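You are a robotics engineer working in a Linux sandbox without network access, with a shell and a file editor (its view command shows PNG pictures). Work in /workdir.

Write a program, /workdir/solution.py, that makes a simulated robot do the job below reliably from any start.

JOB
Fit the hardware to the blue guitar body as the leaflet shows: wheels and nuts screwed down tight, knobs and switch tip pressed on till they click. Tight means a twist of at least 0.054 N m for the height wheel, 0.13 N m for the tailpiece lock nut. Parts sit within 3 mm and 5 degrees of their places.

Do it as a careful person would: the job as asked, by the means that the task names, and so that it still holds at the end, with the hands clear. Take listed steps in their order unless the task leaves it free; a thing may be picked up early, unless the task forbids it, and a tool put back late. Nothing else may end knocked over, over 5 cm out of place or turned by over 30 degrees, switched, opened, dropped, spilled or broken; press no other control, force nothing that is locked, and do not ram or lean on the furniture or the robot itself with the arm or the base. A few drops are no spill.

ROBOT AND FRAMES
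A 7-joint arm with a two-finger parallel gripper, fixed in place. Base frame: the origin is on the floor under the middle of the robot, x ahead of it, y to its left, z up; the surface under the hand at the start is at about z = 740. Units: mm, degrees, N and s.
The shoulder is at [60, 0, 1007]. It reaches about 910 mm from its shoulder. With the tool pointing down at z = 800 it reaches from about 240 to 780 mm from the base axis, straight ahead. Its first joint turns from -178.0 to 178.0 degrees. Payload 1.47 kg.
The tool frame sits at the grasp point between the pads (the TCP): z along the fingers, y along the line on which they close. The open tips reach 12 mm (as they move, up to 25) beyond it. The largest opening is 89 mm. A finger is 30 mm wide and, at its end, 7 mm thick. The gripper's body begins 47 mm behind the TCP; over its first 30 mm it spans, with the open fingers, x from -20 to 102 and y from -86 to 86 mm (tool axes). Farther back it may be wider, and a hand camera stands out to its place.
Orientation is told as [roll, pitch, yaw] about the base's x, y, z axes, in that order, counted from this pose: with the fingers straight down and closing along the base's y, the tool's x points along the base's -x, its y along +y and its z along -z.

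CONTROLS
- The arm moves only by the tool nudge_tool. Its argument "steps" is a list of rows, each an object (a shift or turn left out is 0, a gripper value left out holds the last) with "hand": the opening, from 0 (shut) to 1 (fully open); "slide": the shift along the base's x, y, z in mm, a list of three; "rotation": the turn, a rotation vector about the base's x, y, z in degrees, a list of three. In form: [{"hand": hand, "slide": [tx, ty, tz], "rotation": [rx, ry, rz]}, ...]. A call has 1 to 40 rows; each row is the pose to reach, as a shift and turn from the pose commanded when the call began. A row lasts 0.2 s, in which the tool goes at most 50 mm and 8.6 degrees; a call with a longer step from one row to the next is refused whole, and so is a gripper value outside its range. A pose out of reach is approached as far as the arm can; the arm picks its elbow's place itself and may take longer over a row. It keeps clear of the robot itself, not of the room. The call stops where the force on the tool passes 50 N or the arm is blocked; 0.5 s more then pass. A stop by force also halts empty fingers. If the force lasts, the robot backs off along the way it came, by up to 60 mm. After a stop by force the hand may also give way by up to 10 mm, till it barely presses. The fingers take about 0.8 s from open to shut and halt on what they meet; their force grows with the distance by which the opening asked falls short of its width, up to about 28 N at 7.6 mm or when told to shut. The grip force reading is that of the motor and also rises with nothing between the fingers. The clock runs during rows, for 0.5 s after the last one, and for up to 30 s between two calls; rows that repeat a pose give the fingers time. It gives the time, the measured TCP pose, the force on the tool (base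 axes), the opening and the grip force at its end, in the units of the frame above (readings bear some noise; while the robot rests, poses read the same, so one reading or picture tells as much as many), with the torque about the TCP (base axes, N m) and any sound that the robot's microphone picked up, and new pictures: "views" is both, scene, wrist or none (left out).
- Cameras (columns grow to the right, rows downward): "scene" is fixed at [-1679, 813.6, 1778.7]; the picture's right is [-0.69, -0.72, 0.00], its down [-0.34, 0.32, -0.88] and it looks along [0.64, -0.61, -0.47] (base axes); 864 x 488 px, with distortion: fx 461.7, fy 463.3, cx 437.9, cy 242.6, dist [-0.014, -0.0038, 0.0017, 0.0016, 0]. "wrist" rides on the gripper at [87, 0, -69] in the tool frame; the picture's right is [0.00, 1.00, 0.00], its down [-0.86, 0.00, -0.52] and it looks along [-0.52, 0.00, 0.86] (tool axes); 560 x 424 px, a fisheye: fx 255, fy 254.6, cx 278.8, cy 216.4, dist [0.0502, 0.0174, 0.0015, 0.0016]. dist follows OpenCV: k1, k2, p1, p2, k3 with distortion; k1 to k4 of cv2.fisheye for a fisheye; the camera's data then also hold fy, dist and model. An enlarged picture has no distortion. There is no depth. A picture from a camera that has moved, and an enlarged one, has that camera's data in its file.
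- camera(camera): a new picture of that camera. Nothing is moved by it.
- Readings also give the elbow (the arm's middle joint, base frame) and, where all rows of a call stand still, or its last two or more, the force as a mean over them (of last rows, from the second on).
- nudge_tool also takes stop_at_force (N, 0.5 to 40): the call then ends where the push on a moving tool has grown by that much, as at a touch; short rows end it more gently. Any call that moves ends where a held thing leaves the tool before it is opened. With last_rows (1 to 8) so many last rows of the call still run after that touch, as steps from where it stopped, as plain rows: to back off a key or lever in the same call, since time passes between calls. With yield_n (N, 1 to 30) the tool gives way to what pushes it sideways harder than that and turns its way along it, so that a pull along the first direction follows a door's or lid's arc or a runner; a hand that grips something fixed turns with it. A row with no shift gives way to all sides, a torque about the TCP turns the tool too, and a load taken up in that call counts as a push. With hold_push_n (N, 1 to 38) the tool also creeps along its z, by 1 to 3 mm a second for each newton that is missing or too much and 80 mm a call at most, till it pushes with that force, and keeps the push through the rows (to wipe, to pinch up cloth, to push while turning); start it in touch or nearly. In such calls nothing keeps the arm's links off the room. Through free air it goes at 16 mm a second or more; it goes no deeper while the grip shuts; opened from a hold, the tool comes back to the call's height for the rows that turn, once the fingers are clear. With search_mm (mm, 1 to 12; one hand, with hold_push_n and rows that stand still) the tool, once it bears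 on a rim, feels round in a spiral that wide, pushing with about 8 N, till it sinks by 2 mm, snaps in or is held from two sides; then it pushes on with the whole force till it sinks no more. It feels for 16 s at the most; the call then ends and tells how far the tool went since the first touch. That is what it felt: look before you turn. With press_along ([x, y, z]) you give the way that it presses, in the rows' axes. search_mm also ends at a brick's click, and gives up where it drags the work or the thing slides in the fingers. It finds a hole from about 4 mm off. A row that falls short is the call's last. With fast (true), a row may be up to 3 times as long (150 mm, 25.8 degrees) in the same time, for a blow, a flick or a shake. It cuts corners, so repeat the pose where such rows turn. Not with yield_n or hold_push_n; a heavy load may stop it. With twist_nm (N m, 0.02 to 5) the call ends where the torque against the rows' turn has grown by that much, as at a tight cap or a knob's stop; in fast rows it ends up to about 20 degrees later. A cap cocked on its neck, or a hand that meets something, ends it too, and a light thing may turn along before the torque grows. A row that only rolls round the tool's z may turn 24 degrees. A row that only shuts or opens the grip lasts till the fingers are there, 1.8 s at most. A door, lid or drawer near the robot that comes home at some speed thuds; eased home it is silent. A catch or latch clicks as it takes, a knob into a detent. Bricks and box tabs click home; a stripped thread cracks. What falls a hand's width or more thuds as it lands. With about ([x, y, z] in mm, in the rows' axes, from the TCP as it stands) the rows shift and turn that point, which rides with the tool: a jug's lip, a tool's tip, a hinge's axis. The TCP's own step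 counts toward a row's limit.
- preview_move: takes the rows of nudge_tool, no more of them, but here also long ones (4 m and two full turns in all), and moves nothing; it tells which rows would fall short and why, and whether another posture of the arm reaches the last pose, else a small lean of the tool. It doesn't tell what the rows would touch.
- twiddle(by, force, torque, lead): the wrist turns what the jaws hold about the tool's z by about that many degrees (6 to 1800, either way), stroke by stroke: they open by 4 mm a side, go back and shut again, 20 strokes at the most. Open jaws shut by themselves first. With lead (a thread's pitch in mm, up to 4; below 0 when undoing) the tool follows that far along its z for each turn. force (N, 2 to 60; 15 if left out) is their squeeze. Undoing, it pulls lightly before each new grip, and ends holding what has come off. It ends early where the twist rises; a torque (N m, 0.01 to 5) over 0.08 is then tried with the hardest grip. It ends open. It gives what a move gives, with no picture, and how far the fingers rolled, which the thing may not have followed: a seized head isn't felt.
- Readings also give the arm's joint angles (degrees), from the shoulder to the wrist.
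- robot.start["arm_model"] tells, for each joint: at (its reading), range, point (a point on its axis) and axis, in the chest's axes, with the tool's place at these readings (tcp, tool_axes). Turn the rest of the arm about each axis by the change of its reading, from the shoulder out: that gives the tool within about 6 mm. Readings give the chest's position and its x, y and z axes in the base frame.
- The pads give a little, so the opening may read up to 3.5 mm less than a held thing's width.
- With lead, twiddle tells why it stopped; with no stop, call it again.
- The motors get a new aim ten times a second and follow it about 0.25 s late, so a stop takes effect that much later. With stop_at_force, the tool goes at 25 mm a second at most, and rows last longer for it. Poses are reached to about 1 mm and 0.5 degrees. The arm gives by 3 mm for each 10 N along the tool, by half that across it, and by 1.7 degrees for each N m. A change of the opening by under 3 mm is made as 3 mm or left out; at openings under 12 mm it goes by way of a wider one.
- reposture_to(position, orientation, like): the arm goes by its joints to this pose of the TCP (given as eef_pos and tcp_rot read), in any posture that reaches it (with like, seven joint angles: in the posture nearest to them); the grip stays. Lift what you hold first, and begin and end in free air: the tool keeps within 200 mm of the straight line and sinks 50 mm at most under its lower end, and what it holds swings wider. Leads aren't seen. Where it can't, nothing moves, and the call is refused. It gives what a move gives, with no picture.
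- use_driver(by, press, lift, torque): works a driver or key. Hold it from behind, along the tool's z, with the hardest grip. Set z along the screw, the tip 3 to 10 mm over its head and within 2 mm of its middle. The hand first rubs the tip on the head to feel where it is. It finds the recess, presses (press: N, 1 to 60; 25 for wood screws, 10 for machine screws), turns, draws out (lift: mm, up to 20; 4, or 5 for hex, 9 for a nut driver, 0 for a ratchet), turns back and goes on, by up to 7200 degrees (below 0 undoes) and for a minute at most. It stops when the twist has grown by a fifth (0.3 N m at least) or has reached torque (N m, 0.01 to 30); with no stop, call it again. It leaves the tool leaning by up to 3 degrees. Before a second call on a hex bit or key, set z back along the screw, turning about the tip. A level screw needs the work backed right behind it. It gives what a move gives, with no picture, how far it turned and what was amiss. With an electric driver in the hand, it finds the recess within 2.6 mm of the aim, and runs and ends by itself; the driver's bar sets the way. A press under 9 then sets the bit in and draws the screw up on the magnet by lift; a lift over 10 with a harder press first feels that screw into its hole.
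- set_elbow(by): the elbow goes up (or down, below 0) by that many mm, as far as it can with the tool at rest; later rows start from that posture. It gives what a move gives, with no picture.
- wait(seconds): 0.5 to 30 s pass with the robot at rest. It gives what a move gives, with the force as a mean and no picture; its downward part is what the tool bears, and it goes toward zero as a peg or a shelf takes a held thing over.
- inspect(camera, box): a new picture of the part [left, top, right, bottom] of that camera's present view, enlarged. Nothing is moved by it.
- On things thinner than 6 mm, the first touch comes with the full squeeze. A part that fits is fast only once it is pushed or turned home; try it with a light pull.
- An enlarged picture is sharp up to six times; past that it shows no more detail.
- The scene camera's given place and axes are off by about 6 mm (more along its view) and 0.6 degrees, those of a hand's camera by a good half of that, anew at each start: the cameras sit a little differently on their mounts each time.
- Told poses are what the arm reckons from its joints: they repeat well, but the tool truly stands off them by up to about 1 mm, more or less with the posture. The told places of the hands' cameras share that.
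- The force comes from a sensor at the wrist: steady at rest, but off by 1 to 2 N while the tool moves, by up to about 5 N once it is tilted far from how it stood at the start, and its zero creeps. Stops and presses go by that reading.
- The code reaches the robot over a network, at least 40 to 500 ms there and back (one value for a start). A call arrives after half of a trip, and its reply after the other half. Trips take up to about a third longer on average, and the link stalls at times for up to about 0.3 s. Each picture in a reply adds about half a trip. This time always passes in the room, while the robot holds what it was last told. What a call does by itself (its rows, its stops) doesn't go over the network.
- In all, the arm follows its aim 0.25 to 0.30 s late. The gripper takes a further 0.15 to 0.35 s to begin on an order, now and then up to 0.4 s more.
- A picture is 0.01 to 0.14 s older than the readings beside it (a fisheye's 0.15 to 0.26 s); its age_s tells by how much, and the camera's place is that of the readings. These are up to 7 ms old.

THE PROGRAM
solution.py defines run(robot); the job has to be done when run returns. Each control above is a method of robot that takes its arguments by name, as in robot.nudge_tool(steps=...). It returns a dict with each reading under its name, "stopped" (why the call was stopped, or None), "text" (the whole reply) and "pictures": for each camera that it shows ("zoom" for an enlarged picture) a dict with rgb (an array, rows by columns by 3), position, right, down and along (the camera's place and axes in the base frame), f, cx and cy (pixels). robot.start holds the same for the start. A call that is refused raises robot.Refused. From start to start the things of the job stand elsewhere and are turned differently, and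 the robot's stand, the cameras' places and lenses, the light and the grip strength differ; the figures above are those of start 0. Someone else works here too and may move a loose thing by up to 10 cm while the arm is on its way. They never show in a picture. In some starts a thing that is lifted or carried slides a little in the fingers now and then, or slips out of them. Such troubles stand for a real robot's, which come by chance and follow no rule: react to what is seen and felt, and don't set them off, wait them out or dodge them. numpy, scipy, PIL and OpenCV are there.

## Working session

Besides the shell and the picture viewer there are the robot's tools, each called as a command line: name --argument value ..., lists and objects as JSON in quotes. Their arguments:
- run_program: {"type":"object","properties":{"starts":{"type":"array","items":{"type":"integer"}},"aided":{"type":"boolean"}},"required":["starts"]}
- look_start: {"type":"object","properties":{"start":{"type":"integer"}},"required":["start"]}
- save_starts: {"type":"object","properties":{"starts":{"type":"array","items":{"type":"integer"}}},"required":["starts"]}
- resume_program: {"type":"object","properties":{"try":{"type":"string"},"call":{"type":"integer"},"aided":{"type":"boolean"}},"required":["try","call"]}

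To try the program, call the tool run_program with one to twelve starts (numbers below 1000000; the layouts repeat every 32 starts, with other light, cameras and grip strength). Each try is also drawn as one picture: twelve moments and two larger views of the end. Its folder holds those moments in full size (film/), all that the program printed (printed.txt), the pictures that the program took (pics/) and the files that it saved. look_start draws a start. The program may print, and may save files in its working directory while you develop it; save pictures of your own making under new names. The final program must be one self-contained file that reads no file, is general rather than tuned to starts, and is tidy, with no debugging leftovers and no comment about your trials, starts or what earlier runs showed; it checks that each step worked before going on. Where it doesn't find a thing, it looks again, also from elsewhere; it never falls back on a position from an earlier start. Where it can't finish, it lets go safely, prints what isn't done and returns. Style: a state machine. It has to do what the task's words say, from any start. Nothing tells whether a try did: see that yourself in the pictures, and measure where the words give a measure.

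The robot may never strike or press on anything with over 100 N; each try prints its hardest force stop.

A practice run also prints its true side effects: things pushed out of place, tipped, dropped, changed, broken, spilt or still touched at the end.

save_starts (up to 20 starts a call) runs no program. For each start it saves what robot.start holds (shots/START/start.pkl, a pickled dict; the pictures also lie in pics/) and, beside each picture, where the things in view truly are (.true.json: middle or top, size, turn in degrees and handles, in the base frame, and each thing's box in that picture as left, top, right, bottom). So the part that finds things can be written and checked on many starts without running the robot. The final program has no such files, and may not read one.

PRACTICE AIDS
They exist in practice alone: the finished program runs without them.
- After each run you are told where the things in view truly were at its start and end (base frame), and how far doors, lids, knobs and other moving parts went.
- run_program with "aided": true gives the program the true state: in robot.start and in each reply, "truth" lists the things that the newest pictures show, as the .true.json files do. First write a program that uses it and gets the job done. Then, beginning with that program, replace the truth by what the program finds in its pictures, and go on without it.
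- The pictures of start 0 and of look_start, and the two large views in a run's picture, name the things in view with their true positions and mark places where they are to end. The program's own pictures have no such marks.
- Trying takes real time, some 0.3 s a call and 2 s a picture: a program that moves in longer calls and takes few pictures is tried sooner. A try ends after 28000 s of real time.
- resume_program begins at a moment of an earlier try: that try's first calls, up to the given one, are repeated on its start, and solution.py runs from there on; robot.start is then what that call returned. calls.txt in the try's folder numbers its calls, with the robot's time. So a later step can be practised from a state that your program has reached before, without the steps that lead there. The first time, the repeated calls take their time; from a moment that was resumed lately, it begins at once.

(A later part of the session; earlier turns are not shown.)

```bash
cd /workdir; cat src/k_plan.py src/e_arm.py
```

```text
# ---------------------------------------------------------------- choosing grasps and places

STANDOFF = 32.0
TWIST = 50.0
SHOVE = 30.0

# Where a part's waist may lie on the pads, from the middle of the finger tips.
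OFFSETS = np.array([(x, 0, -depth) for x in (-17, -14, -11.5, -9, -5, 0, 5, 9, 11.5, 14, 17)
                    for depth in (-6, -2, 0.5, 2, 3, 4, 5, 6.5, 8, 11, 14)], float)
CORNERS = np.array([(x * side, 0, -depth) for side in (1, -1) for x, depth in ((13.0, 4.0), (13.4, 3.6), (13.8, 3.2))])


class Grasp(NamedTuple):
    """The tool's pose, the opening on the way in, the part's width, and its pose in the shut jaws."""
    tool: Pose
    opening: float
    width: float
    held: Pose


def way_in(axes):
    """The steepest way down between the jaws."""
    return unit(axes[:, 1] * axes[2, 1] - Z)


def pinches(part):
    """Ways to close the jaws on a part: their line, the part's line that comes to lie on it, the width, and a cost."""
    kind, pose = part.kind, part.pose
    if kind.round:
        across = unit(np.cross(Z, pose.axis) + 1e-6 * X)
        lines = [(turn(pose.axis, a) @ across, 2 * kind.half[0], 0) for a in range(0, 360, 15)]
        lines += [(pose.axis * way, kind.height, 25) for way in (1, -1)]
    else:
        lines = [(line * way, width, 0.1 * width) for line, width in zip(pose.R.T, [*2 * kind.half, kind.height]) for way in (1, -1)]
    ways = [(line, line, width, cost + 45 * abs(line[2])) for line, width, cost in lines if width < 72 and abs(line[2]) < 0.6]
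    for _, line, width, cost in list(ways):
        if width < 20 and (not kind.round or abs(line[2]) < 0.1 and abs(pose.axis[2]) < 0.3):
            skewed = [turn(Z, skew) @ unit(line * [1, 1, 0]) for skew in (0, 20, -20, 40, -40)]
            ways += [(jaws, line, width, 0.3 * cost + 12 + 1.2 * angle(jaws, line)) for jaws in skewed if angle(jaws, line) > 3]
    return ways


def ways_down(kind, axes, width):
    """For a part with the given axes in the tool: the directions in the tool that could point down to set it down.

    Each comes with its cost, which is least if the part then falls the way it is wanted, and with how far
    the hand reaches below the part if that is held at the middle of the finger tips.
    """
    boxes = hand_boxes(width + 6) - Z * tip_reach(width)
    foot = -axes[:, 2]
    leans = np.unique(np.minimum(np.arange(0, 61, 6), angle(Z, foot)))
    downs = np.array([turn(np.cross(Z, foot) + 1e-6 * Y, lean) @ Z for lean in leans])
    if kind is SWITCH_TIP:
        downs, leans = Z[None], np.zeros(1)
    lowest = np.maximum(downs[:, None] * boxes[:, 0], downs[:, None] * boxes[:, 1]).sum(2)
    lowest[:, 10:] += 10
    overhang = lowest.max(1) + 0.8 - ((kind.hull - Z * kind.waist) @ axes.T @ downs.T).max(0)
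    x, y, z = (downs @ axes).T
    tilt = np.degrees(np.arctan2(np.hypot(x, y) if kind.round else np.abs(x), -z))
    tipping = math.degrees(math.atan2(kind.half[0], kind.middle[2])) - (0 if kind.round else 4)
    on_side = 100 + 0.8 * np.abs(tilt - 85) + 100 * (tilt > 168 - tipping)
    cost = on_side if kind is SWITCH_TIP else np.where(tilt < tipping - (12 if kind.round else 3), tilt ** 2 / 60, on_side)
    cost += 0.2 * leans + (0 if kind.round else 80 * y ** 2 + 300 * (np.abs(y) > 0.5))
    return downs, cost, overhang


def grip_cost(kind, axes, offsets):
    """For a part with the given axes in the tool: holding it near an edge of the pads, or far from its waist, is less sure."""
    flat = not kind.round or abs(axes[1, 2]) > 0.9
    extents = np.r_[np.minimum(0.6 * kind.half, 18) * flat, 0.33 * kind.height]
    steps = np.array(list(itertools.product(np.linspace(-1, 1, 5), repeat=3)))
    x, _, z = (offsets[:, None] + steps * extents @ axes.T).T
    bite = np.minimum(15 - np.abs(x), -z - PAD_SETBACK).max(0)
    overhang = np.maximum(np.abs(offsets[:, 0]) - 8, 0) + np.maximum(offsets[:, 2] + 5, 0)
    return np.where(bite > 1.5, 45 / np.maximum(bite - 0.8, 0.1), np.inf) + overhang + 0.1 * np.abs(offsets[:, 0])


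def drop_cost(drop):
    return 2.5 * np.maximum(drop, 0) + 0.3 * np.maximum(drop, 0) ** 2


def cheapest_first(choices):
    """The choices without their leading cost, in its order."""
    return [choice[1:] for choice in sorted(choices, key=lambda choice: choice[0])]


class Planner:
    """Chooses how to take a part, and how to hold it at its place or to set it down. shunned: tool axes that failed."""

    def __init__(self, arm, eyes, world, part, step, shunned):
        self.arm, self.eyes, self.world, self.part, self.step, self.shunned = arm, eyes, world, part, step, shunned
        self.relief = world.relief([part])
        self.reachable = {}

    def arm_fits(self, tool):
        """Whether the joints allow a pose and the way up from it, with the forearm and the wrist clear."""
        if abs(self.arm.roll_of(tool)) > 155 or plan_distance(tool.p, self.arm.shoulder) < 200:
            return False
        key = (*np.rint(tool.p / 12), *tool.R.round(2).ravel())
        if key not in self.reachable:
            joints = self.arm.posture(tool, 15)
            self.reachable[key] = joints is not None and self.arm.posture(tool.shifted(Z * 70), 8) is not None
            if self.reachable[key]:
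                points = self.arm.chain(joints)[1]
                self.reachable[key] = self.relief.clearance(np.vstack([np.linspace(points[3], points[5], 6), points[6:]]), 60) > 62
        return self.reachable[key]

    def room_for(self, tool, opening, least=0.5):
        """Whether the hand is clear at a pose and on its way there, and the arm allows it."""
        backs = np.linspace(0, STANDOFF, 5 if abs(tool.R[2, 1]) > 0.05 else 1)
        way = (tool.shifted(-way_in(tool.R) * back) for back in backs)
        return all(hand_clearance(self.relief, pose, opening) > least for pose in way) and self.arm_fits(tool)

    def grasp(self, part, axes, line, width, offset):
        """The grasp with the part's waist at an offset from the middle of the finger tips, if there is room for it."""
        waist, least = part.pose @ (Z * part.kind.waist), 0.0 if part.kind is SWITCH_TIP else 0.5
        tool = Pose(waist - axes @ (offset + self.eyes.grip_offset + Z * tip_reach(width)), axes)
        pinched = part.pose.turned(swing(line, axes[:, 1]), waist)
        if hand_clearance(self.relief, tool, width) < least:
            return None
        if angle(line, axes[:, 1]) > 3 and self.relief.clearance(pinched @ part.kind.edges.point) < -4:
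            return None
        x, y, _ = (tool.local(part.pose @ part.kind.edges.point) - self.eyes.grip_offset).T
        needed = 2 * np.abs(y[np.abs(x) < 24]).max(initial=width / 2)
        for spare in (9, 5):
            if needed + spare < FULL_OPENING and self.room_for(tool, needed + spare, least):
                return Grasp(tool, needed + spare, width, tool.inverse() @ pinched)
        return None

    def approaches(self, part, pitches):
        """Tool axes for each way of taking a part, with the part's line and width and a cost."""
        for jaws, line, width, cost in pinches(part):
            for pitch in pitches:
                fingers = turn(jaws, pitch) @ unit(jaws * jaws[2] - Z)
                axes = np.column_stack([np.cross(jaws, fingers), jaws, fingers])
                probe = Pose(part.centre - 20 * fingers, axes)
                if np.linalg.norm(probe.p - 247 * fingers - self.arm.shoulder) < 735:
                    failed = sum(np.linalg.norm(turn_vector(axes @ R.T)) < 25 for R in self.shunned)
                    yield axes, line, width, cost + 0.3 * abs(pitch) + 0.06 * abs(self.arm.roll_of(probe)) + 40 * failed

    def direct_grasp(self, part):
        """A grasp with which a part can go straight to its place, or None. The switch tip is taken lying, at a slant."""
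        kind, choices = part.kind, []
        for axes, line, width, cost in self.approaches(part, (0, 55, -55, 60, -60, 50, -50)):
            lean = angle(axes[:, 2], -part.pose.axis)
            if angle(line, axes[:, 1]) > 0.5:
                continue
            if lean < 0.5 and part.pose.axis[2] > 0.999:
                choices += [(cost + 30 * up, axes, line, width, Z * (kind.tips + up - kind.waist)) for up in (0, 0.7, 1.5, 2.9)]
            elif lean < 42 and kind is SWITCH_TIP and abs(line[2]) < 0.1:
                choices += [(cost + abs(lean - 35) + 10 * offset[2], axes, line, width, offset) for offset in CORNERS]
        for choice in cheapest_first(choices):
            grasp = self.grasp(part, *choice)
            if grasp and self.hold_at(grasp):
                return grasp
        return None

    def hold_at(self, grasp):
        """The part's pose in the body's frame when caught at its place, turned so that the hand has room; or None."""
        step, choices = self.step, []
        for yaw in range(0, 360, 15 if step.kind.round else 180):
            place = Pose((*step.at, step.caught), turn(Z, yaw))
            tool = self.world.body @ place @ grasp.held.inverse()
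            choices.append((abs(self.arm.roll_of(tool)) + 0.3 * np.linalg.norm(turn_vector(tool.R @ grasp.tool.R.T)), place, tool))
        for place, tool in cheapest_first(choices):
            sweep = (0, -TWIST / 2, TWIST / 2) if step.kind.round else (0,)
            if all(self.room_for(tool.turned(turn(Z, a), self.world.body @ place.p), grasp.width + 1, -0.5) for a in sweep):
                return place
        return None

    def staging_grasp(self):
        """A grasp with which the part can be set down nearer to upright and within easy reach, or None."""
        part, choices, stageable = self.part, [], {}
        floor = self.relief.at(ball(part.centre, 25)).min()
        for axes, line, width, cost in self.approaches(part, range(-60, 61, 10)):
            held = axes.T @ swing(line, axes[:, 1]) @ part.pose.R
            downs, down_cost, overhang = ways_down(part.kind, held, width)
            costs = (down_cost[:, None] + drop_cost(overhang[:, None] - downs @ OFFSETS.T)).min(0) + grip_cost(part.kind, held, OFFSETS)
            lowest = (part.pose @ (Z * part.kind.waist))[2] - OFFSETS @ axes[2] - np.abs(axes[2, :2]) @ (16, width / 2 + 2)
            choices += [(cost + costs[i], axes, line, width, OFFSETS[i]) for i in np.flatnonzero((costs < np.inf) & (lowest > floor))]
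        for choice in cheapest_first(choices):
            grasp = stageable.get(choice[0].tobytes(), True) and self.grasp(part, *choice)
            if grasp and self.staging_pose(grasp):
                return grasp
            if grasp:
                stageable[choice[0].tobytes()] = False
        return None

    def staging_pose(self, grasp):
        """The tool's pose in which to let the held part go over a free place of the board, or None."""
        kind = self.part.kind
        waist = grasp.held @ (Z * kind.waist)
        downs, cost, overhang = ways_down(kind, grasp.held.R, grasp.width)
        drop = overhang - downs @ (waist - Z * tip_reach(grasp.width))
        for i in np.argsort(cost + drop_cost(drop))[:2]:
            height = self.world.board.p[2] + max(drop[i], 0) + ((grasp.held @ kind.hull - waist) @ downs[i]).max()
            for spot in self.free_spots:
                tools = [Pose(np.array([*spot[:2], height]) - R @ waist, R)
                         for R in (turn(Z, yaw) @ swing(downs[i], -Z) for yaw in range(0, 360, 20))]
                for tool in sorted(tools, key=lambda tool: abs(self.arm.roll_of(tool))):
                    if self.room_for(tool, grasp.width + 6) and (kind is not SWITCH_TIP or self.takes_tip(tool @ grasp.held)):
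                        return tool
        return None

    def takes_tip(self, pose):
        """Whether the switch tip could be taken to its place if it lay about so."""
        lying = Pose([*pose.p[:2], self.world.board.p[2] + TIP_LYING_HEIGHT], swing(pose.axis, pose.axis * [1, 1, 0]) @ pose.R)
        return all(self.direct_grasp(Part(SWITCH_TIP, lying.turned(turn(Z, a), lying.p))) for a in (-12, 12))

    def free_spots(self):
        """A few roomy places on the board within easy reach, the best first."""
        board, relief = self.world.board, self.relief
        u, v = np.arange(-450, 451, 5.0), np.arange(-175, 176, 5.0)
        points = board @ level(np.dstack(np.meshgrid(u, v)).reshape(-1, 2))
        free = (np.abs(relief.at(points, 3) - board.p[2]) < 0.5).reshape(len(v), len(u))
        free[[0, -1]] = free[:, [0, -1]] = False
        cells = np.rint((board.local(self.world.clutter)[:, :2] - [u[0], v[0]]) / 5).astype(int)
        free[np.clip(cells[:, 1], 0, len(v) - 1), np.clip(cells[:, 0], 0, len(u) - 1)] = False
        room = 5 * cv2.distanceTransform(free.astype(np.uint8), cv2.DIST_L2, 5).ravel() - self.part.kind.radius
        reach = plan_distance(points, self.arm.shoulder)
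        by_body = relief.at(points, 60) > self.world.body.p[2] - 1
        cost = 0.03 * plan_distance(points, self.part.centre) - np.minimum(room, 45) + 15 * by_body
        cost += 0.2 * np.maximum(np.abs(reach - 480) - 100, 0)
        cost[(room < 3) | (reach < 290) | (reach > 680)] = np.inf
        spots = []
        while len(spots) < 8 and np.isfinite(cost.min()):
            spots.append(points[cost.argmin()])
            cost[plan_distance(points, spots[-1]) < 60] = np.inf
        return spots

    def shove(self):
        """For a part that lies too near something: the open hand's pose with a pad behind one end, and the way to push."""
        part, everything, choices = self.part, self.world.relief(), []
        long_way = unit((part.pose.axis if part.kind.round else part.pose.R[:, 1]) * [1, 1, 0] + 1e-6 * X)
        hull = part.pose @ part.kind.hull
        for along, side in ((long_way * end, side) for end in (1, -1) for side in (1, -1)):
            crowded = (self.relief.at(hull + turn(Z, 90 * side) @ along * 14, 2) - hull[:, 2].min()).clip(0).mean()
            for slant, aside, lean, roll in itertools.product((70, 45, 30, 20), (0, 6, 11), (0, 15, 30), (90, -90)):
                way = turn(Z, slant * side) @ along
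                touch = hull[hull @ way < (hull @ way).min() + 0.1].mean(0)
                axes = turn(way, lean * np.sign(np.cross(Z, way) @ (touch - self.arm.shoulder))) @ hand_axes(bearing(way) + roll)
                pad = np.array([*touch[:2], hull[:, 2].min() + 2.5 + 16 * abs(axes[2, 0])]) - 3 * way + turn(Z, 90 * side) @ way * aside
                tool = Pose(pad + way * FULL_OPENING / 2 - axes[:, 2] * tip_reach(FULL_OPENING), axes)
                choices.append((100 * crowded - slant + aside + 2 * lean + 0.05 * abs(self.arm.roll_of(tool)), tool, way * SHOVE))
        for tool, push in cheapest_first(choices)[:len(choices) // 2]:
            free = all(self.room_for(tool.shifted(push * share), FULL_OPENING) for share in (0, 0.5, 1))
            if free and hand_clearance(everything, tool, FULL_OPENING) > 0.5:
                return tool, push
        return None
# ---------------------------------------------------------------- the arm and its hand

FINGERS_DOWN = np.diag([-1.0, 1.0, -1.0])
FULL_OPENING = 88.9
PAD_SETBACK = 1.5


def tip_reach(opening):
    """How far the finger tips stand beyond the TCP; they swing on links."""
    return math.sqrt(55.0 ** 2 - (opening / 2 - 9) ** 2) - 29.9


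def hand_axes(yaw, lean=(0, 0, 0)):
    """Tool axes with the camera's side towards a bearing, then leaned by a rotation vector in degrees."""
    return spin(np.radians(lean)) @ turn(Z, yaw + 180) @ FINGERS_DOWN


def yaw_and_lean(R):
    lean = swing(-Z, R[:, 2])
    return bearing(lean.T @ R[:, 0]), turn_vector(lean)


def hand_boxes(opening):
    """The hand as boxes (low corner, high corner) in tool axes: each finger from its tip up, then the rest."""
    tip, y = tip_reach(opening), opening / 2
    finger = [((-15, y, tip - 40), (15, y + 2, tip - PAD_SETBACK)), ((-16, y + 2, tip - 42), (16, y + 7, tip)),
              ((-9, y + 7, tip - 36), (9, y + 14, tip - 10)), ((-18, y + 1, tip - 54), (18, y + 24, tip - 36)),
              ((-18, min(y + 1, 12), -77), (18, y + 41, tip - 50))]
    mirrored = [((low[0], -high[1], low[2]), (high[0], -low[1], high[2])) for low, high in finger]
    rest = [((-20, -48, -77), (102, 48, -47)), ((-40, -58, -150), (106, 58, -77)), ((-46, -46, -290), (46, 46, -150))]
    return np.array(finger + mirrored + rest, float)


def behind_hand(points, eye, opening):
    """Which points (tool axes) the fingers or the palm hide from an eye."""
    boxes = np.vstack([hand_boxes(opening)[:10], [((-20, -48, -77), (20, 48, -47))]])
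    rays = (points - eye)[..., None, :]
    rays = np.where(np.abs(rays) < 1e-9, 1e-9, rays)
    a, b = (boxes[:, 0] - eye) / rays, (boxes[:, 1] - eye) / rays
    enter, leave = np.minimum(a, b).max(-1), np.maximum(a, b).min(-1)
    return ((enter < leave) & (enter < 1) & (leave > 0)).any(-1)


def finger_edges(opening):
    """The sides of the finger ends as the hand's camera sees them, in tool axes."""
    tip, rows = tip_reach(opening), []
    for side in (1, -1):
        for x, y, low, high in ((15, 6.8, -10, -3), (-15, 0.2, -28, -4)):
            faces = (X, side * Y) if x > 0 else (-X, -side * Y)
            rows += [[x, side * (opening / 2 + y), tip + z, *Z, *faces[0], *faces[1], 0] for z in np.linspace(low, high, 15)]
    return Edges(rows)


def box_points(low, high, spacing):
    """Points on the faces of a box."""
    ticks = [np.linspace(a, b, int((b - a) / spacing) + 2) for a, b in zip(low, high)]
    grid = np.stack(np.meshgrid(*ticks), -1).reshape(-1, 3)
    return grid[(np.isclose(grid, low) | np.isclose(grid, high)).any(1)]


@functools.lru_cache(maxsize=None)
def hand_points(opening):
    """Points on the finger ends, and points on the rest of the hand."""
    boxes = hand_boxes(opening)
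    ends = [0, 1, 2, 5, 6, 7]
    return (np.vstack([box_points(*boxes[i], 3.5) for i in ends]),
            np.vstack([box_points(*box, 14) for i, box in enumerate(boxes) if i not in ends]))


class Trouble(Exception):
    """A step did not work as planned."""


class Arm:
    """Moves the tool, and knows which poses the joints allow."""

    def __init__(self, robot):
        self.robot = robot
        model = robot.start["arm_model"]
        chest = Pose(robot.start["chest position"], np.array(robot.start["chest axes"]).T)
        self.zero, self.limits = np.array(model["at"]), np.array(model["range"])
        self.points, self.axes = chest @ np.array(model["point"]), unit(np.array(model["axis"]) @ chest.R.T)
        self.shoulder = self.points[1]
        self.bias, self.clicks = np.zeros(3), 0
        self.note(robot.start, Pose())
        self.home = self.tool

    def note(self, reply, aim):
        """Takes in a reply. The tool lands within a millimetre of its aim; a larger gap means that the aim has moved."""
        axes = Rotation.from_euler("xyz", reply["tcp_rot"], degrees=True).as_matrix() @ FINGERS_DOWN
        self.tool = Pose(reply["eef_pos"] - self.bias, axes)
        shift, twist = self.tool.p - aim.p, turn_vector(axes @ aim.R.T)
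        shift *= np.where(np.abs(shift) > 1.1, 1, 0.2)
        twist *= 1 if np.abs(twist).max() > 0.7 else 0.2
        self.aim = Pose(aim.p + shift, spin(np.radians(twist)) @ aim.R)
        self.joints = np.array(reply["joint angles"])
        self.opening, self.squeeze = reply["gripper_width"], reply["finger_force"]
        self.force, self.torque = np.array(reply["contact_force"]), np.array(reply["wrist_torque"])
        self.stopped = reply["stopped"]
        self.clicks += any(line.startswith("heard") and ("snap" in line or "click" in line) for line in reply["text"].splitlines())

    def chain(self, joints):
        """The tool's pose, and the joints' points and axes, at given readings."""
        link, points, axes = Pose(), [], []
        for point, axis, change in zip(self.points, self.axes, np.radians(joints - self.zero)):
            points.append(link @ point)
            axes.append(link.R @ axis)
            R = spin(axis * change)
            link = link @ Pose(point - R @ point, R)
        return link @ self.home, np.array(points), np.array(axes)

    def azimuth(self, point):
        return bearing(point - self.shoulder)

    def roll_of(self, pose):
        """About the last joint's reading for a pose."""
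        return wrap(self.azimuth(pose.p - 247 * pose.axis) - yaw_and_lean(pose.R)[0])

    def posture(self, pose, margin=6.0):
        """Joint readings for a pose with the elbow up and room to spare, or None."""
        if np.linalg.norm(pose.p - 247 * pose.axis - self.shoulder) > 725:
            return None
        q = np.array([self.azimuth(pose.p - 247 * pose.axis), 0, 0, 105, 0, 75, self.roll_of(pose)], float)
        freedom = np.array([1, 1, 0.02, 1, 1, 1, 1])
        for _ in range(25):
            tool, points, axes = self.chain(q)
            error = np.r_[pose.p - tool.p, 200 * cv2.Rodrigues(pose.R @ tool.R.T)[0].ravel()]
            if np.linalg.norm(error) < 1:
                spare = np.minimum(q - self.limits[:, 0], self.limits[:, 1] - q).min()
                bent = np.linalg.norm(points[5] - self.shoulder) < 641
                return q if spare > margin and bent and q[5] > 12 else None
            J = np.vstack([np.cross(axes, tool.p - points).T, 200 * axes.T])
            step = np.degrees(freedom * (J.T @ np.linalg.solve(J * freedom @ J.T + 50 * np.eye(6), error)))
            q += step * min(1, 25 / np.abs(step).max())
        return None

    def between(self, start, end, share):
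        """A pose on the straight way between two, turning the way that the last joint allows."""
        (yaw0, lean0), (yaw1, lean1) = yaw_and_lean(start.R), yaw_and_lean(end.R)
        sweep = wrap(self.azimuth(end.p - 247 * end.axis) - self.azimuth(start.p - 247 * start.axis))
        twist = sweep - (self.roll_of(end) - self.roll_of(start))
        if abs(wrap(yaw1 - yaw0)) < 15:
            twist = wrap(yaw1 - yaw0)
        return Pose(start.p + share * (end.p - start.p), hand_axes(yaw0 + share * twist, lean0 + share * (lean1 - lean0)))

    def way(self, poses, stride=40.0):
        """Poses a row apart that lead from the tool through the given ones."""
        rows = [self.aim]
        for end in poses:
            start = rows[-1]
            fine = [self.between(start, end, share) for share in np.linspace(0, 1, 5)]
            turned = sum(np.linalg.norm(turn_vector(b.R @ a.R.T)) for a, b in zip(fine, fine[1:]))
            count = math.ceil(max(np.linalg.norm(end.p - start.p) / stride, turned / 7.5, 1))
            rows += [self.between(start, end, (i + 1) / count) for i in range(count)]
        return rows[1:]

    def send(self, poses, opening=None, **options):
        """One call, with a row for each pose."""
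        start = self.aim
        rows = [{"slide": (pose.p - start.p).tolist(), "rotation": turn_vector(pose.R @ start.R.T).tolist()} for pose in poses]
        if opening is not None:
            rows[0]["hand"] = float(np.clip(opening / FULL_OPENING, 0, 1))
        self.note(self.robot.nudge_tool(steps=rows, **options), poses[-1])

    def move(self, *poses, opening=None, stride=40.0):
        """Goes through poses in free air."""
        left = self.way(poses, stride)
        while left:
            count = 1
            while count < min(len(left), 39) and np.linalg.norm(turn_vector(left[count].R @ self.aim.R.T)) < 170:
                count += 1
            self.send(left[:count] + [left[count - 1]], opening)
            if self.stopped or np.linalg.norm(self.tool.p - left[count - 1].p) > 12:
                raise Trouble(f"the arm did not get where it was sent ({self.stopped})")
            left, opening = left[count:], None

    def raise_elbow(self):
        """Rolls of the tool make the elbow sink sideways; this brings it back up."""
        upright = self.posture(self.tool, 0)
        if upright is not None and np.abs(self.joints - upright)[[2, 4]].max() > 20:
            self.note(self.robot.set_elbow(by=300), self.aim)

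    def untangle(self):
        """Brings the joints back to their usual posture, well above the bench, if they have strayed from it."""
        self.raise_elbow()
        high = Pose([*self.tool.p[:2], max(self.tool.p[2], self.shoulder[2] - 40)], self.tool.R)
        usual = self.posture(self.tool, 0)
        if usual is None or np.abs(self.joints - usual).max() > 45:
            self.send(self.way([high])[:40])
            azimuth = self.azimuth(self.tool.p)
            rest = Pose(self.shoulder + 400 * heading(azimuth) + 60 * Z, hand_axes(azimuth))
            reply = self.robot.reposture_to(position=(rest.p + self.bias).tolist(), orientation=[0, 0, wrap(azimuth + 180)],
                                            like=self.posture(rest, 0).tolist())
            self.note(reply, rest)

    def grip(self, opening):
        self.send([self.aim] * 3, opening)

    def feel(self, shift, force, stride=1.0, twist=0.0, about=None):
        """Moves by a shift till something pushes back; tells whether it did. twist: degrees about an upright through a point."""
        count = int(np.clip(math.ceil(np.linalg.norm(shift) / stride), 1, 40))
        shares = (np.arange(count) + 1) / count
        about = self.aim.p if about is None else about
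        self.send([self.aim.turned(turn(Z, twist * s), about).shifted(shift * s) for s in shares], stop_at_force=force)
        return bool(self.stopped)

    def twiddle(self, **options):
        """Turns what the jaws hold; tells how many degrees the fingers rolled."""
        reply = self.robot.twiddle(**options)
        self.note(reply, self.aim)
        return abs(reply.get("fingers rolled", options["by"] + 0.123))
```

```bash
cd /workdir; cat src/d_parts.py src/f_world.py src/g_eyes.py; cat devrun.py p_full.py mk.sh
```

```text
# ---------------------------------------------------------------- the things of the job (mm)

BODY_OUTLINE = [
    (210, -6), (208, 50), (202, 78), (192, 102), (177, 123), (158, 138), (138, 148), (117, 154), (90, 154), (66, 150),
    (49, 144), (28, 133), (-13, 112), (-30, 105), (-48, 103), (-61, 106), (-102, 122), (-124, 126), (-145, 127),
    (-165, 126), (-188, 118), (-196, 110), (-204, 98), (-206, 90), (-204, 78), (-192, 66), (-171, 56), (-162, 49),
    (-155, 40), (-150, 28), (-143, 27), (-143, -27), (-148, -28), (-145, -48), (-146, -56), (-150, -62), (-165, -76),
    (-170, -86), (-169, -96), (-164, -106), (-156, -114), (-146, -118), (-132, -120), (-112, -121), (-83, -117),
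    (-37, -105), (-25, -104), (-17, -106), (0, -112), (26, -131), (44, -142), (70, -152), (96, -156), (119, -156),
    (144, -151), (162, -142), (177, -128), (192, -106), (202, -79), (208, -50)]
BODY_HEIGHT = 44.0
BOARD_HALF, BOARD_HEIGHT, BOARD_RIM, BENCH_FRONT = (450.0, 175.0), 13.0, 4.0, -210.0
CAVITY_HALF, CAVITY_DEPTH = (19.85, 35.85), 17.0

# Places on the body: from the middle of its top, towards the tail and away from the knobs.
NECK_CAVITY, BRIDGE_CAVITY, SWITCH = (-91, 0), (11, 0), (-111, 84)
POSTS, STUDS = [(55, 37), (55, -37)], [(99, 41), (99, -41)]
INNER_POTS, OUTER_POTS = [(71, -88), (123, -76)], [(101, -128), (153, -112)]

POST = [Solid([(2, 0, 0), (2, 18, 0.3), (1, 19, 1)])]
STUD = [Solid([(3, 0, 0), (3, 25, 0.3), (2, 26, 1)])]
POT = [Solid([(3, 2, 0), (3, 10.1, 1), (2.17, 11, 1)])]
LEVER = [Solid([(6, 0, 0), (6, 5, 0.5), (5, 6, 1)]), Solid([(3.6, 6, 0), (3.6, 11.5, 1)]),
         Solid([(1.75, 11.5, 0), (1.75, 21.4, 0.3), (1.16, 22, 1)])]
FITTINGS = ([(at, POST) for at in POSTS] + [(at, STUD) for at in STUDS]
            + [(at, POT) for at in INNER_POTS + OUTER_POTS] + [(SWITCH, LEVER)])


def joined(list_of_edges):
    return sum(list_of_edges[1:], list_of_edges[0])


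class Kind:
    """A kind of part: its solids about its foot's middle, the lines drawn on it, and how it is held.

    pitch: spacing of its edge points; yellow: whether it is amber, brass or gold;
    waist: height at which the jaws meet it; tips: height of the finger tips when it is held upright;
    beneath: solids that do not show from above.
    """

    def __init__(self, name, solids, marks, pitch, waist, tips, yellow=False, beneath=()):
        self.name, self.pitch, self.waist, self.tips, self.yellow = name, pitch, waist, tips, yellow
        self.solids = [*solids, *beneath]
        self.edges = joined([s.edges(pitch) for s in solids] + marks)
        self.hull = np.vstack([s.hull() for s in self.solids])
        self.half, self.height = self.hull[:, :2].max(0), self.hull[:, 2].max()
        self.middle = Z * self.height / 2
        self.radius = np.linalg.norm(self.hull - self.middle, axis=1).max()
        self.round = not solids[0].half.any()

    def distance(self, points):
        return np.min([s.distance(points) for s in self.solids], 0)


def eased(radius, height, edge, half):
    """A solid whose upper and lower edges are rounded."""
    lower = [(radius - edge + 0.01, 0, 0), (radius - 0.3 * edge, 0.3 * edge, 0.4), (radius, edge, 0)]
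    return Solid(lower + [(r, height - z, crease) for r, z, crease in lower[::-1]], half, sides=16)


def bore(radius, height=0.0, y=0.0):
    """The mouth of a hole, in a part's foot or at a height in its top."""
    return marking((0, y, height), radius, facing=1 if height else -1, pitch=0.8 if y == 0 else 1.2)


def bores(spacing, radius, height):
    return [bore(radius, z, y) for y in (-spacing, spacing) for z in (0, height)]


def knob(name, yellow):
    return Kind(name, [Solid([(12.5, 0, 1), (11.9, 12.5, 0.4), (10.6, 14, 0.4)])],
                [marking((0, 0, 14.2), 7), bore(3.3)], 1.3, 6.5, 3.0, yellow)


def humbucker(name, yellow):
    poles = [marking((x, y, 26.5), 2.3) for x in (-9, 9) for y in range(-25, 26, 10)]
    return Kind(name, [eased(2.2, 26.2, 2.2, (16.75, 32.75))], poles, 2.0, 13, 15, yellow)


SADDLES = [Solid([(0.1, 10.1, 0), (0.1, 13.3, 0.7)], (1.2, 4.1), (0, 10.4 * (i - 2.5), 0), 4) for i in range(6)]
SPACER = Kind("spacer", [Solid([(6.5, 0, 1), (6.5, 7.6, 1)])], [bore(3.3), bore(3.3, 7.6)], 0.9, 3.8, 1.0)
WHEEL = Kind("height wheel", [Solid([(8.85, 2.5, 1), (8.85, 6.8, 1)])], [bore(4.5), bore(2.3), bore(2.3, 6.8)],
             1.0, 4.6, 1.3, yellow=True, beneath=[Solid([(4.5, 0, 1), (4.5, 2.5, 0)])])
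TAILPIECE = Kind("tailpiece", [eased(8.9, 11, 1.0, (0, 41))], bores(41, 3.8, 11), 2.0, 5.5, 1.5)
BRIDGE = Kind("bridge", [eased(6.4, 10.1, 0.7, (0, 36.6)), *SADDLES], bores(37, 2.6, 10.1), 1.8, 5, 1.3)
NUT = Kind("lock nut", [Solid([(8.35, 0, 1), (8.35, 9, 0.5), (7.7, 9.1, 0), (7.6, 10.3, 0), (7, 11, 1)])],
           [bore(3.2)], 1.0, 4.8, 2.2)
BLACK_HUMBUCKER, GOLD_HUMBUCKER = humbucker("black humbucker", False), humbucker("gold humbucker", True)
PICKUP_RING = Kind("pickup ring", [Solid([(2, 0, 1), (2, 6.7, 1)], (21, 43.5))],
                   [marking((0, 0, z), 0.01, (19.5, 35.4), 1 if z else -1, 2.0) for z in (0, 6.7)], 2.0, 3.3, 0.8)
AMBER_KNOB, BLACK_KNOB = knob("amber knob", True), knob("black knob", False)
SWITCH_RING = Kind("switch ring", [Solid([(17, 0, 0.3), (17, 1.6, 1)])], [bore(6.5), bore(6.5, 1.6)], 1.5, 0.8, -2.0)
SWITCH_TIP = Kind("switch tip", [Solid([(3.85, 0, 1), (5, 11.2, 0), (4, 14.8, 0), (1.8, 16, 0)])], [bore(2.1)], 0.7, 9.5, 4.0)
TIP_LYING_HEIGHT, TIP_LYING_TILT = 4.8, 88.7

# Kinds of the same shape, and the kinds that are the same either way up.
SHAPES = [[SPACER], [WHEEL], [NUT], [SWITCH_TIP], [SWITCH_RING], [AMBER_KNOB, BLACK_KNOB],
          [TAILPIECE], [BRIDGE], [PICKUP_RING], [GOLD_HUMBUCKER, BLACK_HUMBUCKER]]
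REVERSIBLE = [SPACER, TAILPIECE, PICKUP_RING, SWITCH_RING]


class Step(NamedTuple):
    """A part's place, and the heights of its foot over the body: clear of its pin or rim, caught on it, and home."""
    kind: Kind
    at: tuple
    clear: float
    caught: float
    home: float
    lead: float = 0.0
    torque: float = 0.0
    clicks: bool = False


# In the leaflet's order.
STEPS = [*(Step(SPACER, at, 26, 23.5, 0) for at in STUDS),
         *(Step(WHEEL, at, 19, 16.5, 0, lead=0.7, torque=0.085) for at in POSTS),
         Step(TAILPIECE, (99, 0), 26, 23, 7.6),
         Step(BRIDGE, (55, 0), 19, 16, 6.8),
         *(Step(NUT, at, 26, 24.9, 18.5, lead=1.0, torque=0.19) for at in STUDS),
         Step(BLACK_HUMBUCKER, BRIDGE_CAVITY, 0, -3.5, -15.8),
         Step(GOLD_HUMBUCKER, NECK_CAVITY, 0, -3.5, -15.8),
         *(Step(PICKUP_RING, at, 10.4, 7, 0) for at in (BRIDGE_CAVITY, NECK_CAVITY)),
         *(Step(AMBER_KNOB, at, 11, 8.5, 2.6, clicks=True) for at in INNER_POTS),
         *(Step(BLACK_KNOB, at, 11, 8.5, 2.6, clicks=True) for at in OUTER_POTS),
         Step(SWITCH_RING, SWITCH, 6, 4, 0),
         Step(SWITCH_TIP, SWITCH, 22, 19.5, 12, clicks=True)]

# The work board's stands: place, the parts that wait on them, and the stand itself.
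STAND_HEIGHT = 8.0
PEG = [Solid([(5, 0, 0), (5, 8, 1)]), Solid([(2, 8, 0), (2, 12, 1)])]
RAILS = [block((-19, y - 3, 0), (19, y + 3, 8)) for y in (-41, 41)]
STANDS = [((275, -125), WHEEL, PEG), ((330, -125), WHEEL, PEG), ((275, -68), SPACER, PEG), ((330, -68), SPACER, PEG),
          ((400, -100), SWITCH_RING, [Solid([(11, 0, 0), (11, 8, 1)]), Solid([(5.5, 8, 0), (5.5, 12, 1)])]),
          ((400, -25), None, [Solid([(6, 0, 0), (6, 8, 1)]), Solid([(1.5, 8, 0), (1.5, 12, 1)])]),
          ((-325, 0), PICKUP_RING, RAILS), ((-405, 0), PICKUP_RING, RAILS)]


def body_edges():
    """Edges of the bare body: its outline, and its exact features."""
    path = np.column_stack([BODY_OUTLINE, np.zeros(len(BODY_OUTLINE))])
    outline = swept_edges(path, 0 * path, [(0, -BODY_HEIGHT, 0), (0, -1.5, 1)], 5.0)
    cavities = [marking((*at, -0.15), 0.5, np.subtract(CAVITY_HALF, 0.5), pitch=2.0) for at in (NECK_CAVITY, BRIDGE_CAVITY)]
    fittings = [s.edges(1.0).placed(Pose((*at, 0))) for at, solids in FITTINGS for s in solids]
    return outline, joined(cavities + fittings)


OUTLINE_EDGES, EXACT_EDGES = body_edges()
BOARD_EDGES = (Solid([(0.01, -BOARD_HEIGHT, 1), (0.01, 0, 1)], BOARD_HALF, sides=4).edges(2.0)
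               + marking((0, 0, 0), 0.01, np.subtract(BOARD_HALF, BOARD_RIM), pitch=2.0))


# ---------------------------------------------------------------- what stands where

MAP_LOW, MAP_SIZE = np.array([-700.0, -400.0]), (1400, 1000)
LEAFLET_HALF, LEAFLET_RISE, LEAFLET_RUN, LEAFLET_DEPTH = 210.0, 265.0, 150.0, 195.0


class Part:
    """A part where it was last seen, or is thought to be.

    views: the close views that its pose rests on; fitted: put at its place; fast: screwed tight or clicked home.
    """

    def __init__(self, kind, pose, views=()):
        self.kind, self.pose, self.views, self.fitted, self.fast = kind, pose, list(views), False, False

    def hides(self, points, eye):
        way = points[:, None] + unit(eye - points)[:, None] * np.arange(1, 70, 1.5)[:, None]
        return (self.kind.distance(self.pose.local(way)) < 0.7).any(1)

    @property
    def centre(self):
        return self.pose @ self.kind.middle


class Relief:
    """The height of everything, on a millimetre grid that lies along the work board."""

    def __init__(self, board, heights):
        self.board, self.heights, self.grown = board, heights, {}

    def cells(self, points):
        return self.board.local(points)[..., :2] - MAP_LOW

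    def at(self, points, margin=0):
        if margin not in self.grown:
            disc = cv2.getStructuringElement(cv2.MORPH_ELLIPSE if margin < 5 else cv2.MORPH_RECT, (2 * margin + 1,) * 2)
            self.grown[margin] = cv2.dilate(self.heights, disc)
        cell = np.clip(np.rint(self.cells(points)).astype(int), 0, np.subtract(MAP_SIZE, 1))
        return self.grown[margin][cell[..., 1], cell[..., 0]]

    def clearance(self, points, margin=0):
        return (points[..., 2] - self.at(points, margin)).min(-1)

    def fill(self, outline, height):
        cv2.fillPoly(self.heights, [np.rint(self.cells(outline) * 16).astype(np.int32)], float(height), shift=4)

    def add(self, solid, pose):
        """Raises the relief to a solid's upper side."""
        hull = pose @ solid.hull()
        planes = ConvexHull(np.column_stack([self.cells(hull), hull[:, 2]])).equations
        low = np.clip(np.floor(self.cells(hull).min(0)).astype(int), 0, MAP_SIZE)
        high = np.clip(np.ceil(self.cells(hull).max(0)).astype(int) + 1, 0, MAP_SIZE)
        patch = self.heights[low[1]:high[1], low[0]:high[0]]
        if patch.size:
            inside = np.zeros(patch.shape, np.uint8)
            cv2.fillConvexPoly(inside, cv2.convexHull(np.rint((self.cells(hull) - low) * 16).astype(np.int32)), 1, shift=4)
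            roofs = np.unique(planes[planes[:, 2] > 0.15].round(4), axis=0)
            cells = np.dstack(np.meshgrid(np.arange(low[0], high[0]), np.arange(low[1], high[1])))
            top = (-(cells @ roofs[:, :2].T + roofs[:, 3]) / roofs[:, 2]).min(-1)
            np.maximum(patch, np.where(inside > 0, top, 0), out=patch, casting="unsafe")

    def hides(self, points, eye):
        """Which points have something between them and an eye."""
        rays = unit(eye - points)
        way = points[:, None] + rays[:, None] * np.r_[2:20:1.5, 20:100:4][:, None]
        return (way[..., 2] < self.at(way) - 1.0).any(1)


def level(outline, z=0.0):
    return np.column_stack([outline, np.full(len(outline), z)])


def rectangle(half, at=(0, 0), z=0.0):
    return level(np.array([(1, 1), (-1, 1), (-1, -1), (1, -1)]) * half + at, z)


class World:
    """The body and the work board (top faces), the leaflet (front edge) and the parts, as last seen."""

    def __init__(self, body):
        self.body = body
        self.board = body @ Pose((1, 0, -BODY_HEIGHT))
        self.leaflet = None
        self.parts = []
        self.clutter = np.zeros((0, 3))

    @property
    def bench(self):
        return self.board.p[2] - BOARD_HEIGHT

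    def move_body(self, body):
        for part in self.parts:
            if part.fitted:
                part.pose = body @ self.body.inverse() @ part.pose
        self.body = body

    def ground(self):
        """The relief of the broad surfaces alone."""
        return self.relief(self.parts, pins=False)

    def relief(self, without=(), pins=True):
        """Everything but the given parts, with or without the body's fittings and the board's stands."""
        relief = Relief(self.board, np.full(MAP_SIZE[::-1], self.bench, np.float32))
        relief.fill(self.board @ rectangle(np.subtract(BOARD_HALF, 0.5)), self.board.p[2])
        relief.fill(self.body @ level(BODY_OUTLINE), self.body.p[2])
        for at in (NECK_CAVITY, BRIDGE_CAVITY):
            relief.fill(self.body @ rectangle(np.subtract(CAVITY_HALF, 0.5), at), self.body.p[2] - CAVITY_DEPTH)
        if self.leaflet is not None:
            for rise in np.arange(0, LEAFLET_RISE + 1, 5.0):
                front = max(rise - 5, 0) * LEAFLET_RUN / LEAFLET_RISE
                half = (LEAFLET_HALF + 3, (LEAFLET_DEPTH - front) / 2)
                relief.fill(self.leaflet @ rectangle(half, (0, front + half[1])), self.bench + rise)
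        fixtures = [(self.body, at, solids) for at, solids in FITTINGS] + [(self.board, at, solids) for at, _, solids in STANDS]
        for frame, at, solids in fixtures if pins else ():
            for solid in solids:
                relief.add(solid, frame @ Pose((*at, 0)))
        for part in self.parts:
            if part not in without:
                for solid in part.kind.solids:
                    relief.add(solid, part.pose)
        return relief


def behind(*things):
    """Tells which points a view does not show, as the hand or one of the things (reliefs, parts) is in the way."""
    def hidden(points, view):
        return np.any([view.behind_hand(points), *(thing.hides(points, view.camera.p) for thing in things)], 0)
    return hidden


def hand_clearance(relief, tool, opening, margin=1):
    """How far the finger ends stay above things, and the rest of the hand (with more room round it)."""
    ends, rest = hand_points(round(opening))
    return min(relief.clearance(tool @ ends, margin), relief.clearance(tool @ rest, 8) - 4)


# ---------------------------------------------------------------- looking


class Eyes:
    """The hand's camera: where to put it, and its pictures."""

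    def __init__(self, robot, arm):
        self.robot, self.arm = robot, arm
        picture = robot.start["pictures"]["wrist"]
        self.lens = {key: picture[key] for key in ("f", "fy", "cx", "cy", "dist")}
        self.size = np.array(picture["rgb"].shape[1::-1])
        self.seat = arm.tool.inverse() @ Pose(picture["position"], np.array([picture[k] for k in ("right", "down", "along")]).T)
        self.mount = Pose()
        self.grip_offset = np.zeros(3)

    def fisheye(self, local):
        """Pixels in the plain picture of points in the camera's axes."""
        off = np.hypot(local[..., 0], local[..., 1])[..., None] + 1e-9
        theta = np.arctan2(off, local[..., 2:])
        bent = theta * (1 + sum(k * theta ** (2 * i + 2) for i, k in enumerate(self.lens["dist"])))
        return local[..., :2] / off * bent * [self.lens["f"], self.lens["fy"]] + [self.lens["cx"], self.lens["cy"]]

    def in_sight(self, tool, points, opening):
        """The share of points that the camera sees past the hand."""
        local = tool.local(points)
        pixels = self.fisheye(self.seat.local(local))
        inside = (pixels > 12).all(1) & (pixels < self.size - 12).all(1) & (np.linalg.norm(pixels - self.size / 2, axis=1) < 230)
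        return (inside & ~behind_hand(local, self.seat.p, opening)).mean()

    def stance(self, relief, eye, points, opening=FULL_OPENING):
        """A tool pose with the camera at eye and the points in sight, or None."""
        outward = np.cross(heading(self.arm.azimuth(eye)), Z)
        now = self.arm.roll_of(self.arm.tool)
        choices = []
        for lean in (0, 15, 30, 45):
            for roll in [now, *range(-150, 151, 15)]:
                R = hand_axes(self.arm.azimuth(eye) - roll, outward * lean)
                tool = Pose(eye - R @ self.seat.p, R)
                seen = self.in_sight(tool, points, opening)
                choices.append((abs(roll - now) + 0.3 * abs(roll) + 5 * lean + 1500 * (1 - seen), seen, tool))
        for _, seen, tool in sorted(choices, key=lambda choice: choice[0]):
            near = np.linalg.norm((tool.p - self.arm.shoulder)[:2]) < 195
            if seen > 0.6 and not near and hand_clearance(relief, tool, opening, 8) > 12 and self.arm.posture(tool, 12) is not None:
                return tool
        return None

    def shoot(self, points):
        """An enlarged picture round some points, from where the hand is."""
        pixels = self.fisheye((self.arm.tool @ self.seat @ self.mount).local(points))
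        middle, half = (pixels.max(0) + pixels.min(0)) / 2, max(np.ptp(pixels, axis=0).max() / 2, 40)
        low = np.clip(middle - half, 0, self.size - 40)
        box = np.r_[low, np.clip(middle + half, low + 40, self.size)]
        picture = self.robot.inspect(camera="wrist", box=[int(b) for b in box])["pictures"]["zoom"]
        return View(picture, self.seat, self.mount, self.arm.opening)


def ball(centre, radius):
    return centre + radius * np.vstack([np.eye(3), -np.eye(3), [np.zeros(3)]])


def travel(arm, relief, goal, opening=None, load=None, room=14.0):
    """Goes up, across and down to a pose, no higher than the way needs. load: points of a held thing, in tool axes."""
    widths = {round(arm.opening), round(arm.opening if opening is None else opening)}

    def lack(pose):
        clear = min(hand_clearance(relief, pose, width, 8) for width in widths)
        if load is not None:
            clear = min(clear, relief.clearance(pose @ load, 8))
        return max(room - clear, 0)

    count = int(np.linalg.norm(goal.p - arm.tool.p) / 12 + abs(arm.roll_of(goal) - arm.roll_of(arm.tool)) / 8) + 2
    way = [arm.between(arm.aim, goal, i / count) for i in range(count + 1)]
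    for pose in way[1:-1]:
        out = (pose.p - arm.shoulder) * [1, 1, 0]
        pose.p += unit(out) * max(215 - np.linalg.norm(out), 0)
    lifts = np.array([lack(pose) for pose in way])
    heights = np.array([pose.p[2] for pose in way]) + lifts
    heights = np.minimum(np.maximum.accumulate(heights), np.maximum.accumulate(heights[::-1])[::-1])
    heights = np.maximum.reduce([heights, np.r_[heights[0], heights[:-1]], np.r_[heights[1:], heights[-1]]])
    way = [Pose([*pose.p[:2], z], pose.R) for pose, z in zip(way, heights)]
    if opening is not None and lifts[0] > 0:
        arm.move(way[0])
    arm.move(*way[:-1:3], way[-1], goal, opening=opening)
    arm.raise_elbow()


import pickle
np.set_printoptions(precision=2,suppress=True,linewidth=200)
SHOTS=[]; TRUTH={}; TAG=['']
class Spy:
    """dev wrapper: records pictures and truth"""
    def __init__(s,robot): s.r=robot; s.start=robot.start; s.Refused=robot.Refused; s.n=0; s.last=robot.start; s.see(robot.start)
    def see(s,r):
        s.truth=r.get('truth') or getattr(s,'truth',[])
        for l in (r.get('text') or '').splitlines():
            if l.startswith('heard') or (l.startswith('stopped') and 'force on the tool changed' not in l and 'rose to' not in l): note('!!',s.n,l[:200])
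        for t in r.get('truth') or []: TRUTH[(t['name'],tuple(t['centre']))]=t
        if 'eef_pos' in r: s.last=r
        for k,p in (r.get('pictures') or {}).items():
            if k!='scene': SHOTS.append(dict(p,rgb=cv2.imencode('.png',p['rgb'])[1],tag=TAG[0],cam=k,call=s.n,eef=s.last['eef_pos'],rpy=s.last['tcp_rot'],width=s.last['gripper_width']))
        return r
    def __getattr__(s,name):
        def call(**kw):
            s.n+=1; return s.see(getattr(s.r,name)(**kw))
        return call
def save(**kw): pickle.dump(dict(shots=SHOTS,truth=list(TRUTH.values()),**kw),open('data.pkl','wb'))
KINDS={'amber speed knob':AMBER_KNOB,'black speed knob':BLACK_KNOB,'black humbucker':BLACK_HUMBUCKER,'gold humbucker':GOLD_HUMBUCKER,'saddle bridge':BRIDGE,'tailpiece':TAILPIECE,'tailpiece lock nut':NUT,'switch tip':SWITCH_TIP,'height wheel':WHEEL,'tailpiece spacer':SPACER,'pickup ring':PICKUP_RING,'switch ring':SWITCH_RING}
OVER=[]; CKPT={}; LOG=open('log.txt','w',buffering=1)
_print=print
def print(*a): _print(*a); _print('***',*a,file=LOG)
def note(*a,end='\n'):
    f=lambda v: f'{v:.2f}' if isinstance(v,(float,np.floating)) else str(v)
    _print(' ',' '.join(f(v) for v in a),end=end,file=LOG)
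def truth_of(F,kind,near):
    c=[t for t in F.robot.truth if KINDS.get(t['name']) is kind]
    return min(c,key=lambda t:np.linalg.norm(t['centre']-near),default=None)
def log(F,state):
    TAG[0]=state.name+' '+(F.step.kind.name if F.step else '')
    if state.name=='NEXT_STEP' or state.name=='SURVEY':
        w=F.world; P=lambda p:(p.p,p.R)
        CKPT[F.robot.n]=dict(state=state.name,body=P(w.body),board=P(w.board),leaflet=P(w.leaflet),clutter=w.clutter,parts=[(p.kind.name,P(p.pose),p.fitted) for p in w.parts],
            placed={STEPS.index(s):w.parts.index(p) for s,p in F.placed.items()},seat=P(F.eyes.seat),mount=P(F.eyes.mount),goff=F.eyes.grip_offset,bias=F.arm.bias,aim=P(F.arm.aim))
        pickle.dump(CKPT,open('ckpt.pkl','wb'))
    if state.name=='NEXT_STEP' and not F.placed:
        for p in F.world.parts[7:]: note('found',p.kind.name,F.world.board.local(p.centre).round(1),'T%.0f'%angle(p.pose.axis,Z),'%.2f'%match(p.kind,p.pose,p.views,behind())[0] if p.views else '')
    if state.name=='PLAN' and F.part.views:
        p=F.part; ts=[t for t in TRUTH.values() if KINDS.get(t['name']) is p.kind]; t=truth_of(F,p.kind,p.centre)
        note('plan',F.world.board.local(p.centre).round(1),'T%.0f'%angle(p.pose.axis,Z),'share',match(p.kind,p.pose,p.views,behind())[0],*(['true',(t['centre']-p.centre).round(1),t['tilt']] if t and np.linalg.norm(t['centre']-p.centre)<40 else []))
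    if state.name not in('PLAN','NEXT_STEP','INSERT','LOCATE'): _print(f"[{F.robot.n} {F.robot.last['time']:.0f}s] {TAG[0]}",file=LOG)
def dev_tightness(F): pass
def dev_in_hand(F,view,expected,seen,share,axes):
    k=F.part.kind; f=fit_pose(k.edges,seen,[view],(1,1,.5,.5),(3,3,3,.3,5,.01 if k.round else 1),behind(),axes); c=expected@k.middle; t=truth_of(F,k,c)
    note('in hand',axes.T@(seen.p-expected.p),share,'free',axes.T@(f.p-expected.p),(axes.T@turn_vector(f.R@expected.R.T))[1],*(['true',(axes.T@(t['centre']-c)).round(1),t['tilt']] if t else []))
    OVER.append((len(SHOTS)-1,k.name,seen.p,seen.R))
def run(robot):
    robot=Spy(robot); F=Fitter(robot)
    try: F.run()
    finally: save(over=OVER,mount=(F.eyes.mount.p,F.eyes.mount.R),seat=(F.eyes.seat.p,F.eyes.seat.R))
#!/bin/bash
# usage: mk.sh [dev program]  -> solution.py   (no argument: the final program, '# DEV' lines stripped)
cd /workdir
python3 - "$@" <<'P'
import glob,sys,ast
dev=sys.argv[1:]
files=sorted(glob.glob('src/[a-y]_*.py'))+(['devrun.py']+dev if dev else ['src/z_run.py'])
text='\n\n\n'.join(open(f).read().strip('\n') for f in files)+'\n'
if not dev: text=''.join(l for l in text.splitlines(True) if not l.rstrip().endswith('# DEV'))
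ast.parse(text); open('solution.py','w').write(text)
P
```

```bash
cd /workdir; for s in 64 75; do echo == $s; ls runs/026_start$s; tail -15 runs/026_start$s/printed.txt; tail -15 runs/026_start$s/log.txt; tail -5 runs/026_start$s/calls.txt; done; free -g; nproc; df -h /workdir
```

```text
== 64
ckpt.pkl
log.txt
pics
printed.txt
solution.py
[0 0s] FIND_BODY 
[5 10s] TRUE_CAMERA 
[41 80s] SURVEY 
== 75
calls.txt
ckpt.pkl
film
film.png
log.txt
pics
printed.txt
solution.py
[0 0s] FIND_BODY 
[5 10s] TRUE_CAMERA 
[42 84s] SURVEY 
126 300.9 s set_elbow
127 301.1 s inspect
128 306.6 s nudge_tool
129 307.6 s set_elbow
130 307.8 s inspect
               total        used        free      shared  buff/cache   available
Mem:               3           0           3           0           0           3
Swap:              0           0           0
2
Filesystem      Size  Used Avail Use% Mounted on
/dev/vda        252G  3.5G   78G   5% /tail: cannot open 'runs/026_start64/calls.txt' for reading: No such file or directory
```

```bash
cd /workdir; dmesg 2>/dev/null | tail -20; for s in 64 65 66 67 68 71 79 75; do echo == $s; cat runs/026_start$s/log.txt | tail -3; ls runs/026_start$s/pics | wc -l; cat runs/026_start$s/printed.txt | tail -3; ls -la --time-style=full-iso runs/026_start$s/log.txt; done; free -m
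```

```text
== 64
[0 0s] FIND_BODY 
[5 10s] TRUE_CAMERA 
[41 80s] SURVEY 
124
-rw-r--r-- 1 agent agent 56 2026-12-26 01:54:16.090976168 +0000 runs/026_start64/log.txt
== 65
[0 0s] FIND_BODY 
[5 10s] TRUE_CAMERA 
[37 84s] SURVEY 
148
-rw-r--r-- 1 agent agent 56 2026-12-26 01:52:45.933678202 +0000 runs/026_start65/log.txt
== 66
  found lock nut [307.2 156.5   5.2] T0 0.55
  found amber knob [ 97.5 192.5  -5.4] T0 0.91
  found switch tip [ 407.1 -149.1    4.6] T89 0.84
118
-rw-r--r-- 1 agent agent 590 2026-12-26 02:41:05.329816486 +0000 runs/026_start66/log.txt
== 67
[0 0s] FIND_BODY 
[8 14s] TRUE_CAMERA 
[52 87s] SURVEY 
154
-rw-r--r-- 1 agent agent 56 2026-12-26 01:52:47.952912812 +0000 runs/026_start67/log.txt
== 68
[0 0s] FIND_BODY 
[5 9s] TRUE_CAMERA 
[38 72s] SURVEY 
154
-rw-r--r-- 1 agent agent 55 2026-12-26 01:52:32.387043549 +0000 runs/026_start68/log.txt
== 71
[0 0s] FIND_BODY 
[5 11s] TRUE_CAMERA 
[42 83s] SURVEY 
112
-rw-r--r-- 1 agent agent 56 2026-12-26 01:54:25.080372782 +0000 runs/026_start71/log.txt
== 79
[0 0s] FIND_BODY 
[5 10s] TRUE_CAMERA 
[40 78s] SURVEY 
112
-rw-r--r-- 1 agent agent 56 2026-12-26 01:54:23.236326942 +0000 runs/026_start79/log.txt
== 75
[0 0s] FIND_BODY 
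[5 10s] TRUE_CAMERA 
[42 84s] SURVEY 
106
-rw-r--r-- 1 agent agent 56 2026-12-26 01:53:38.284687452 +0000 runs/026_start75/log.txt
               total        used        free      shared  buff/cache   available
Mem:            3984         354        3567          13         287        3630
Swap:              0           0           0
```

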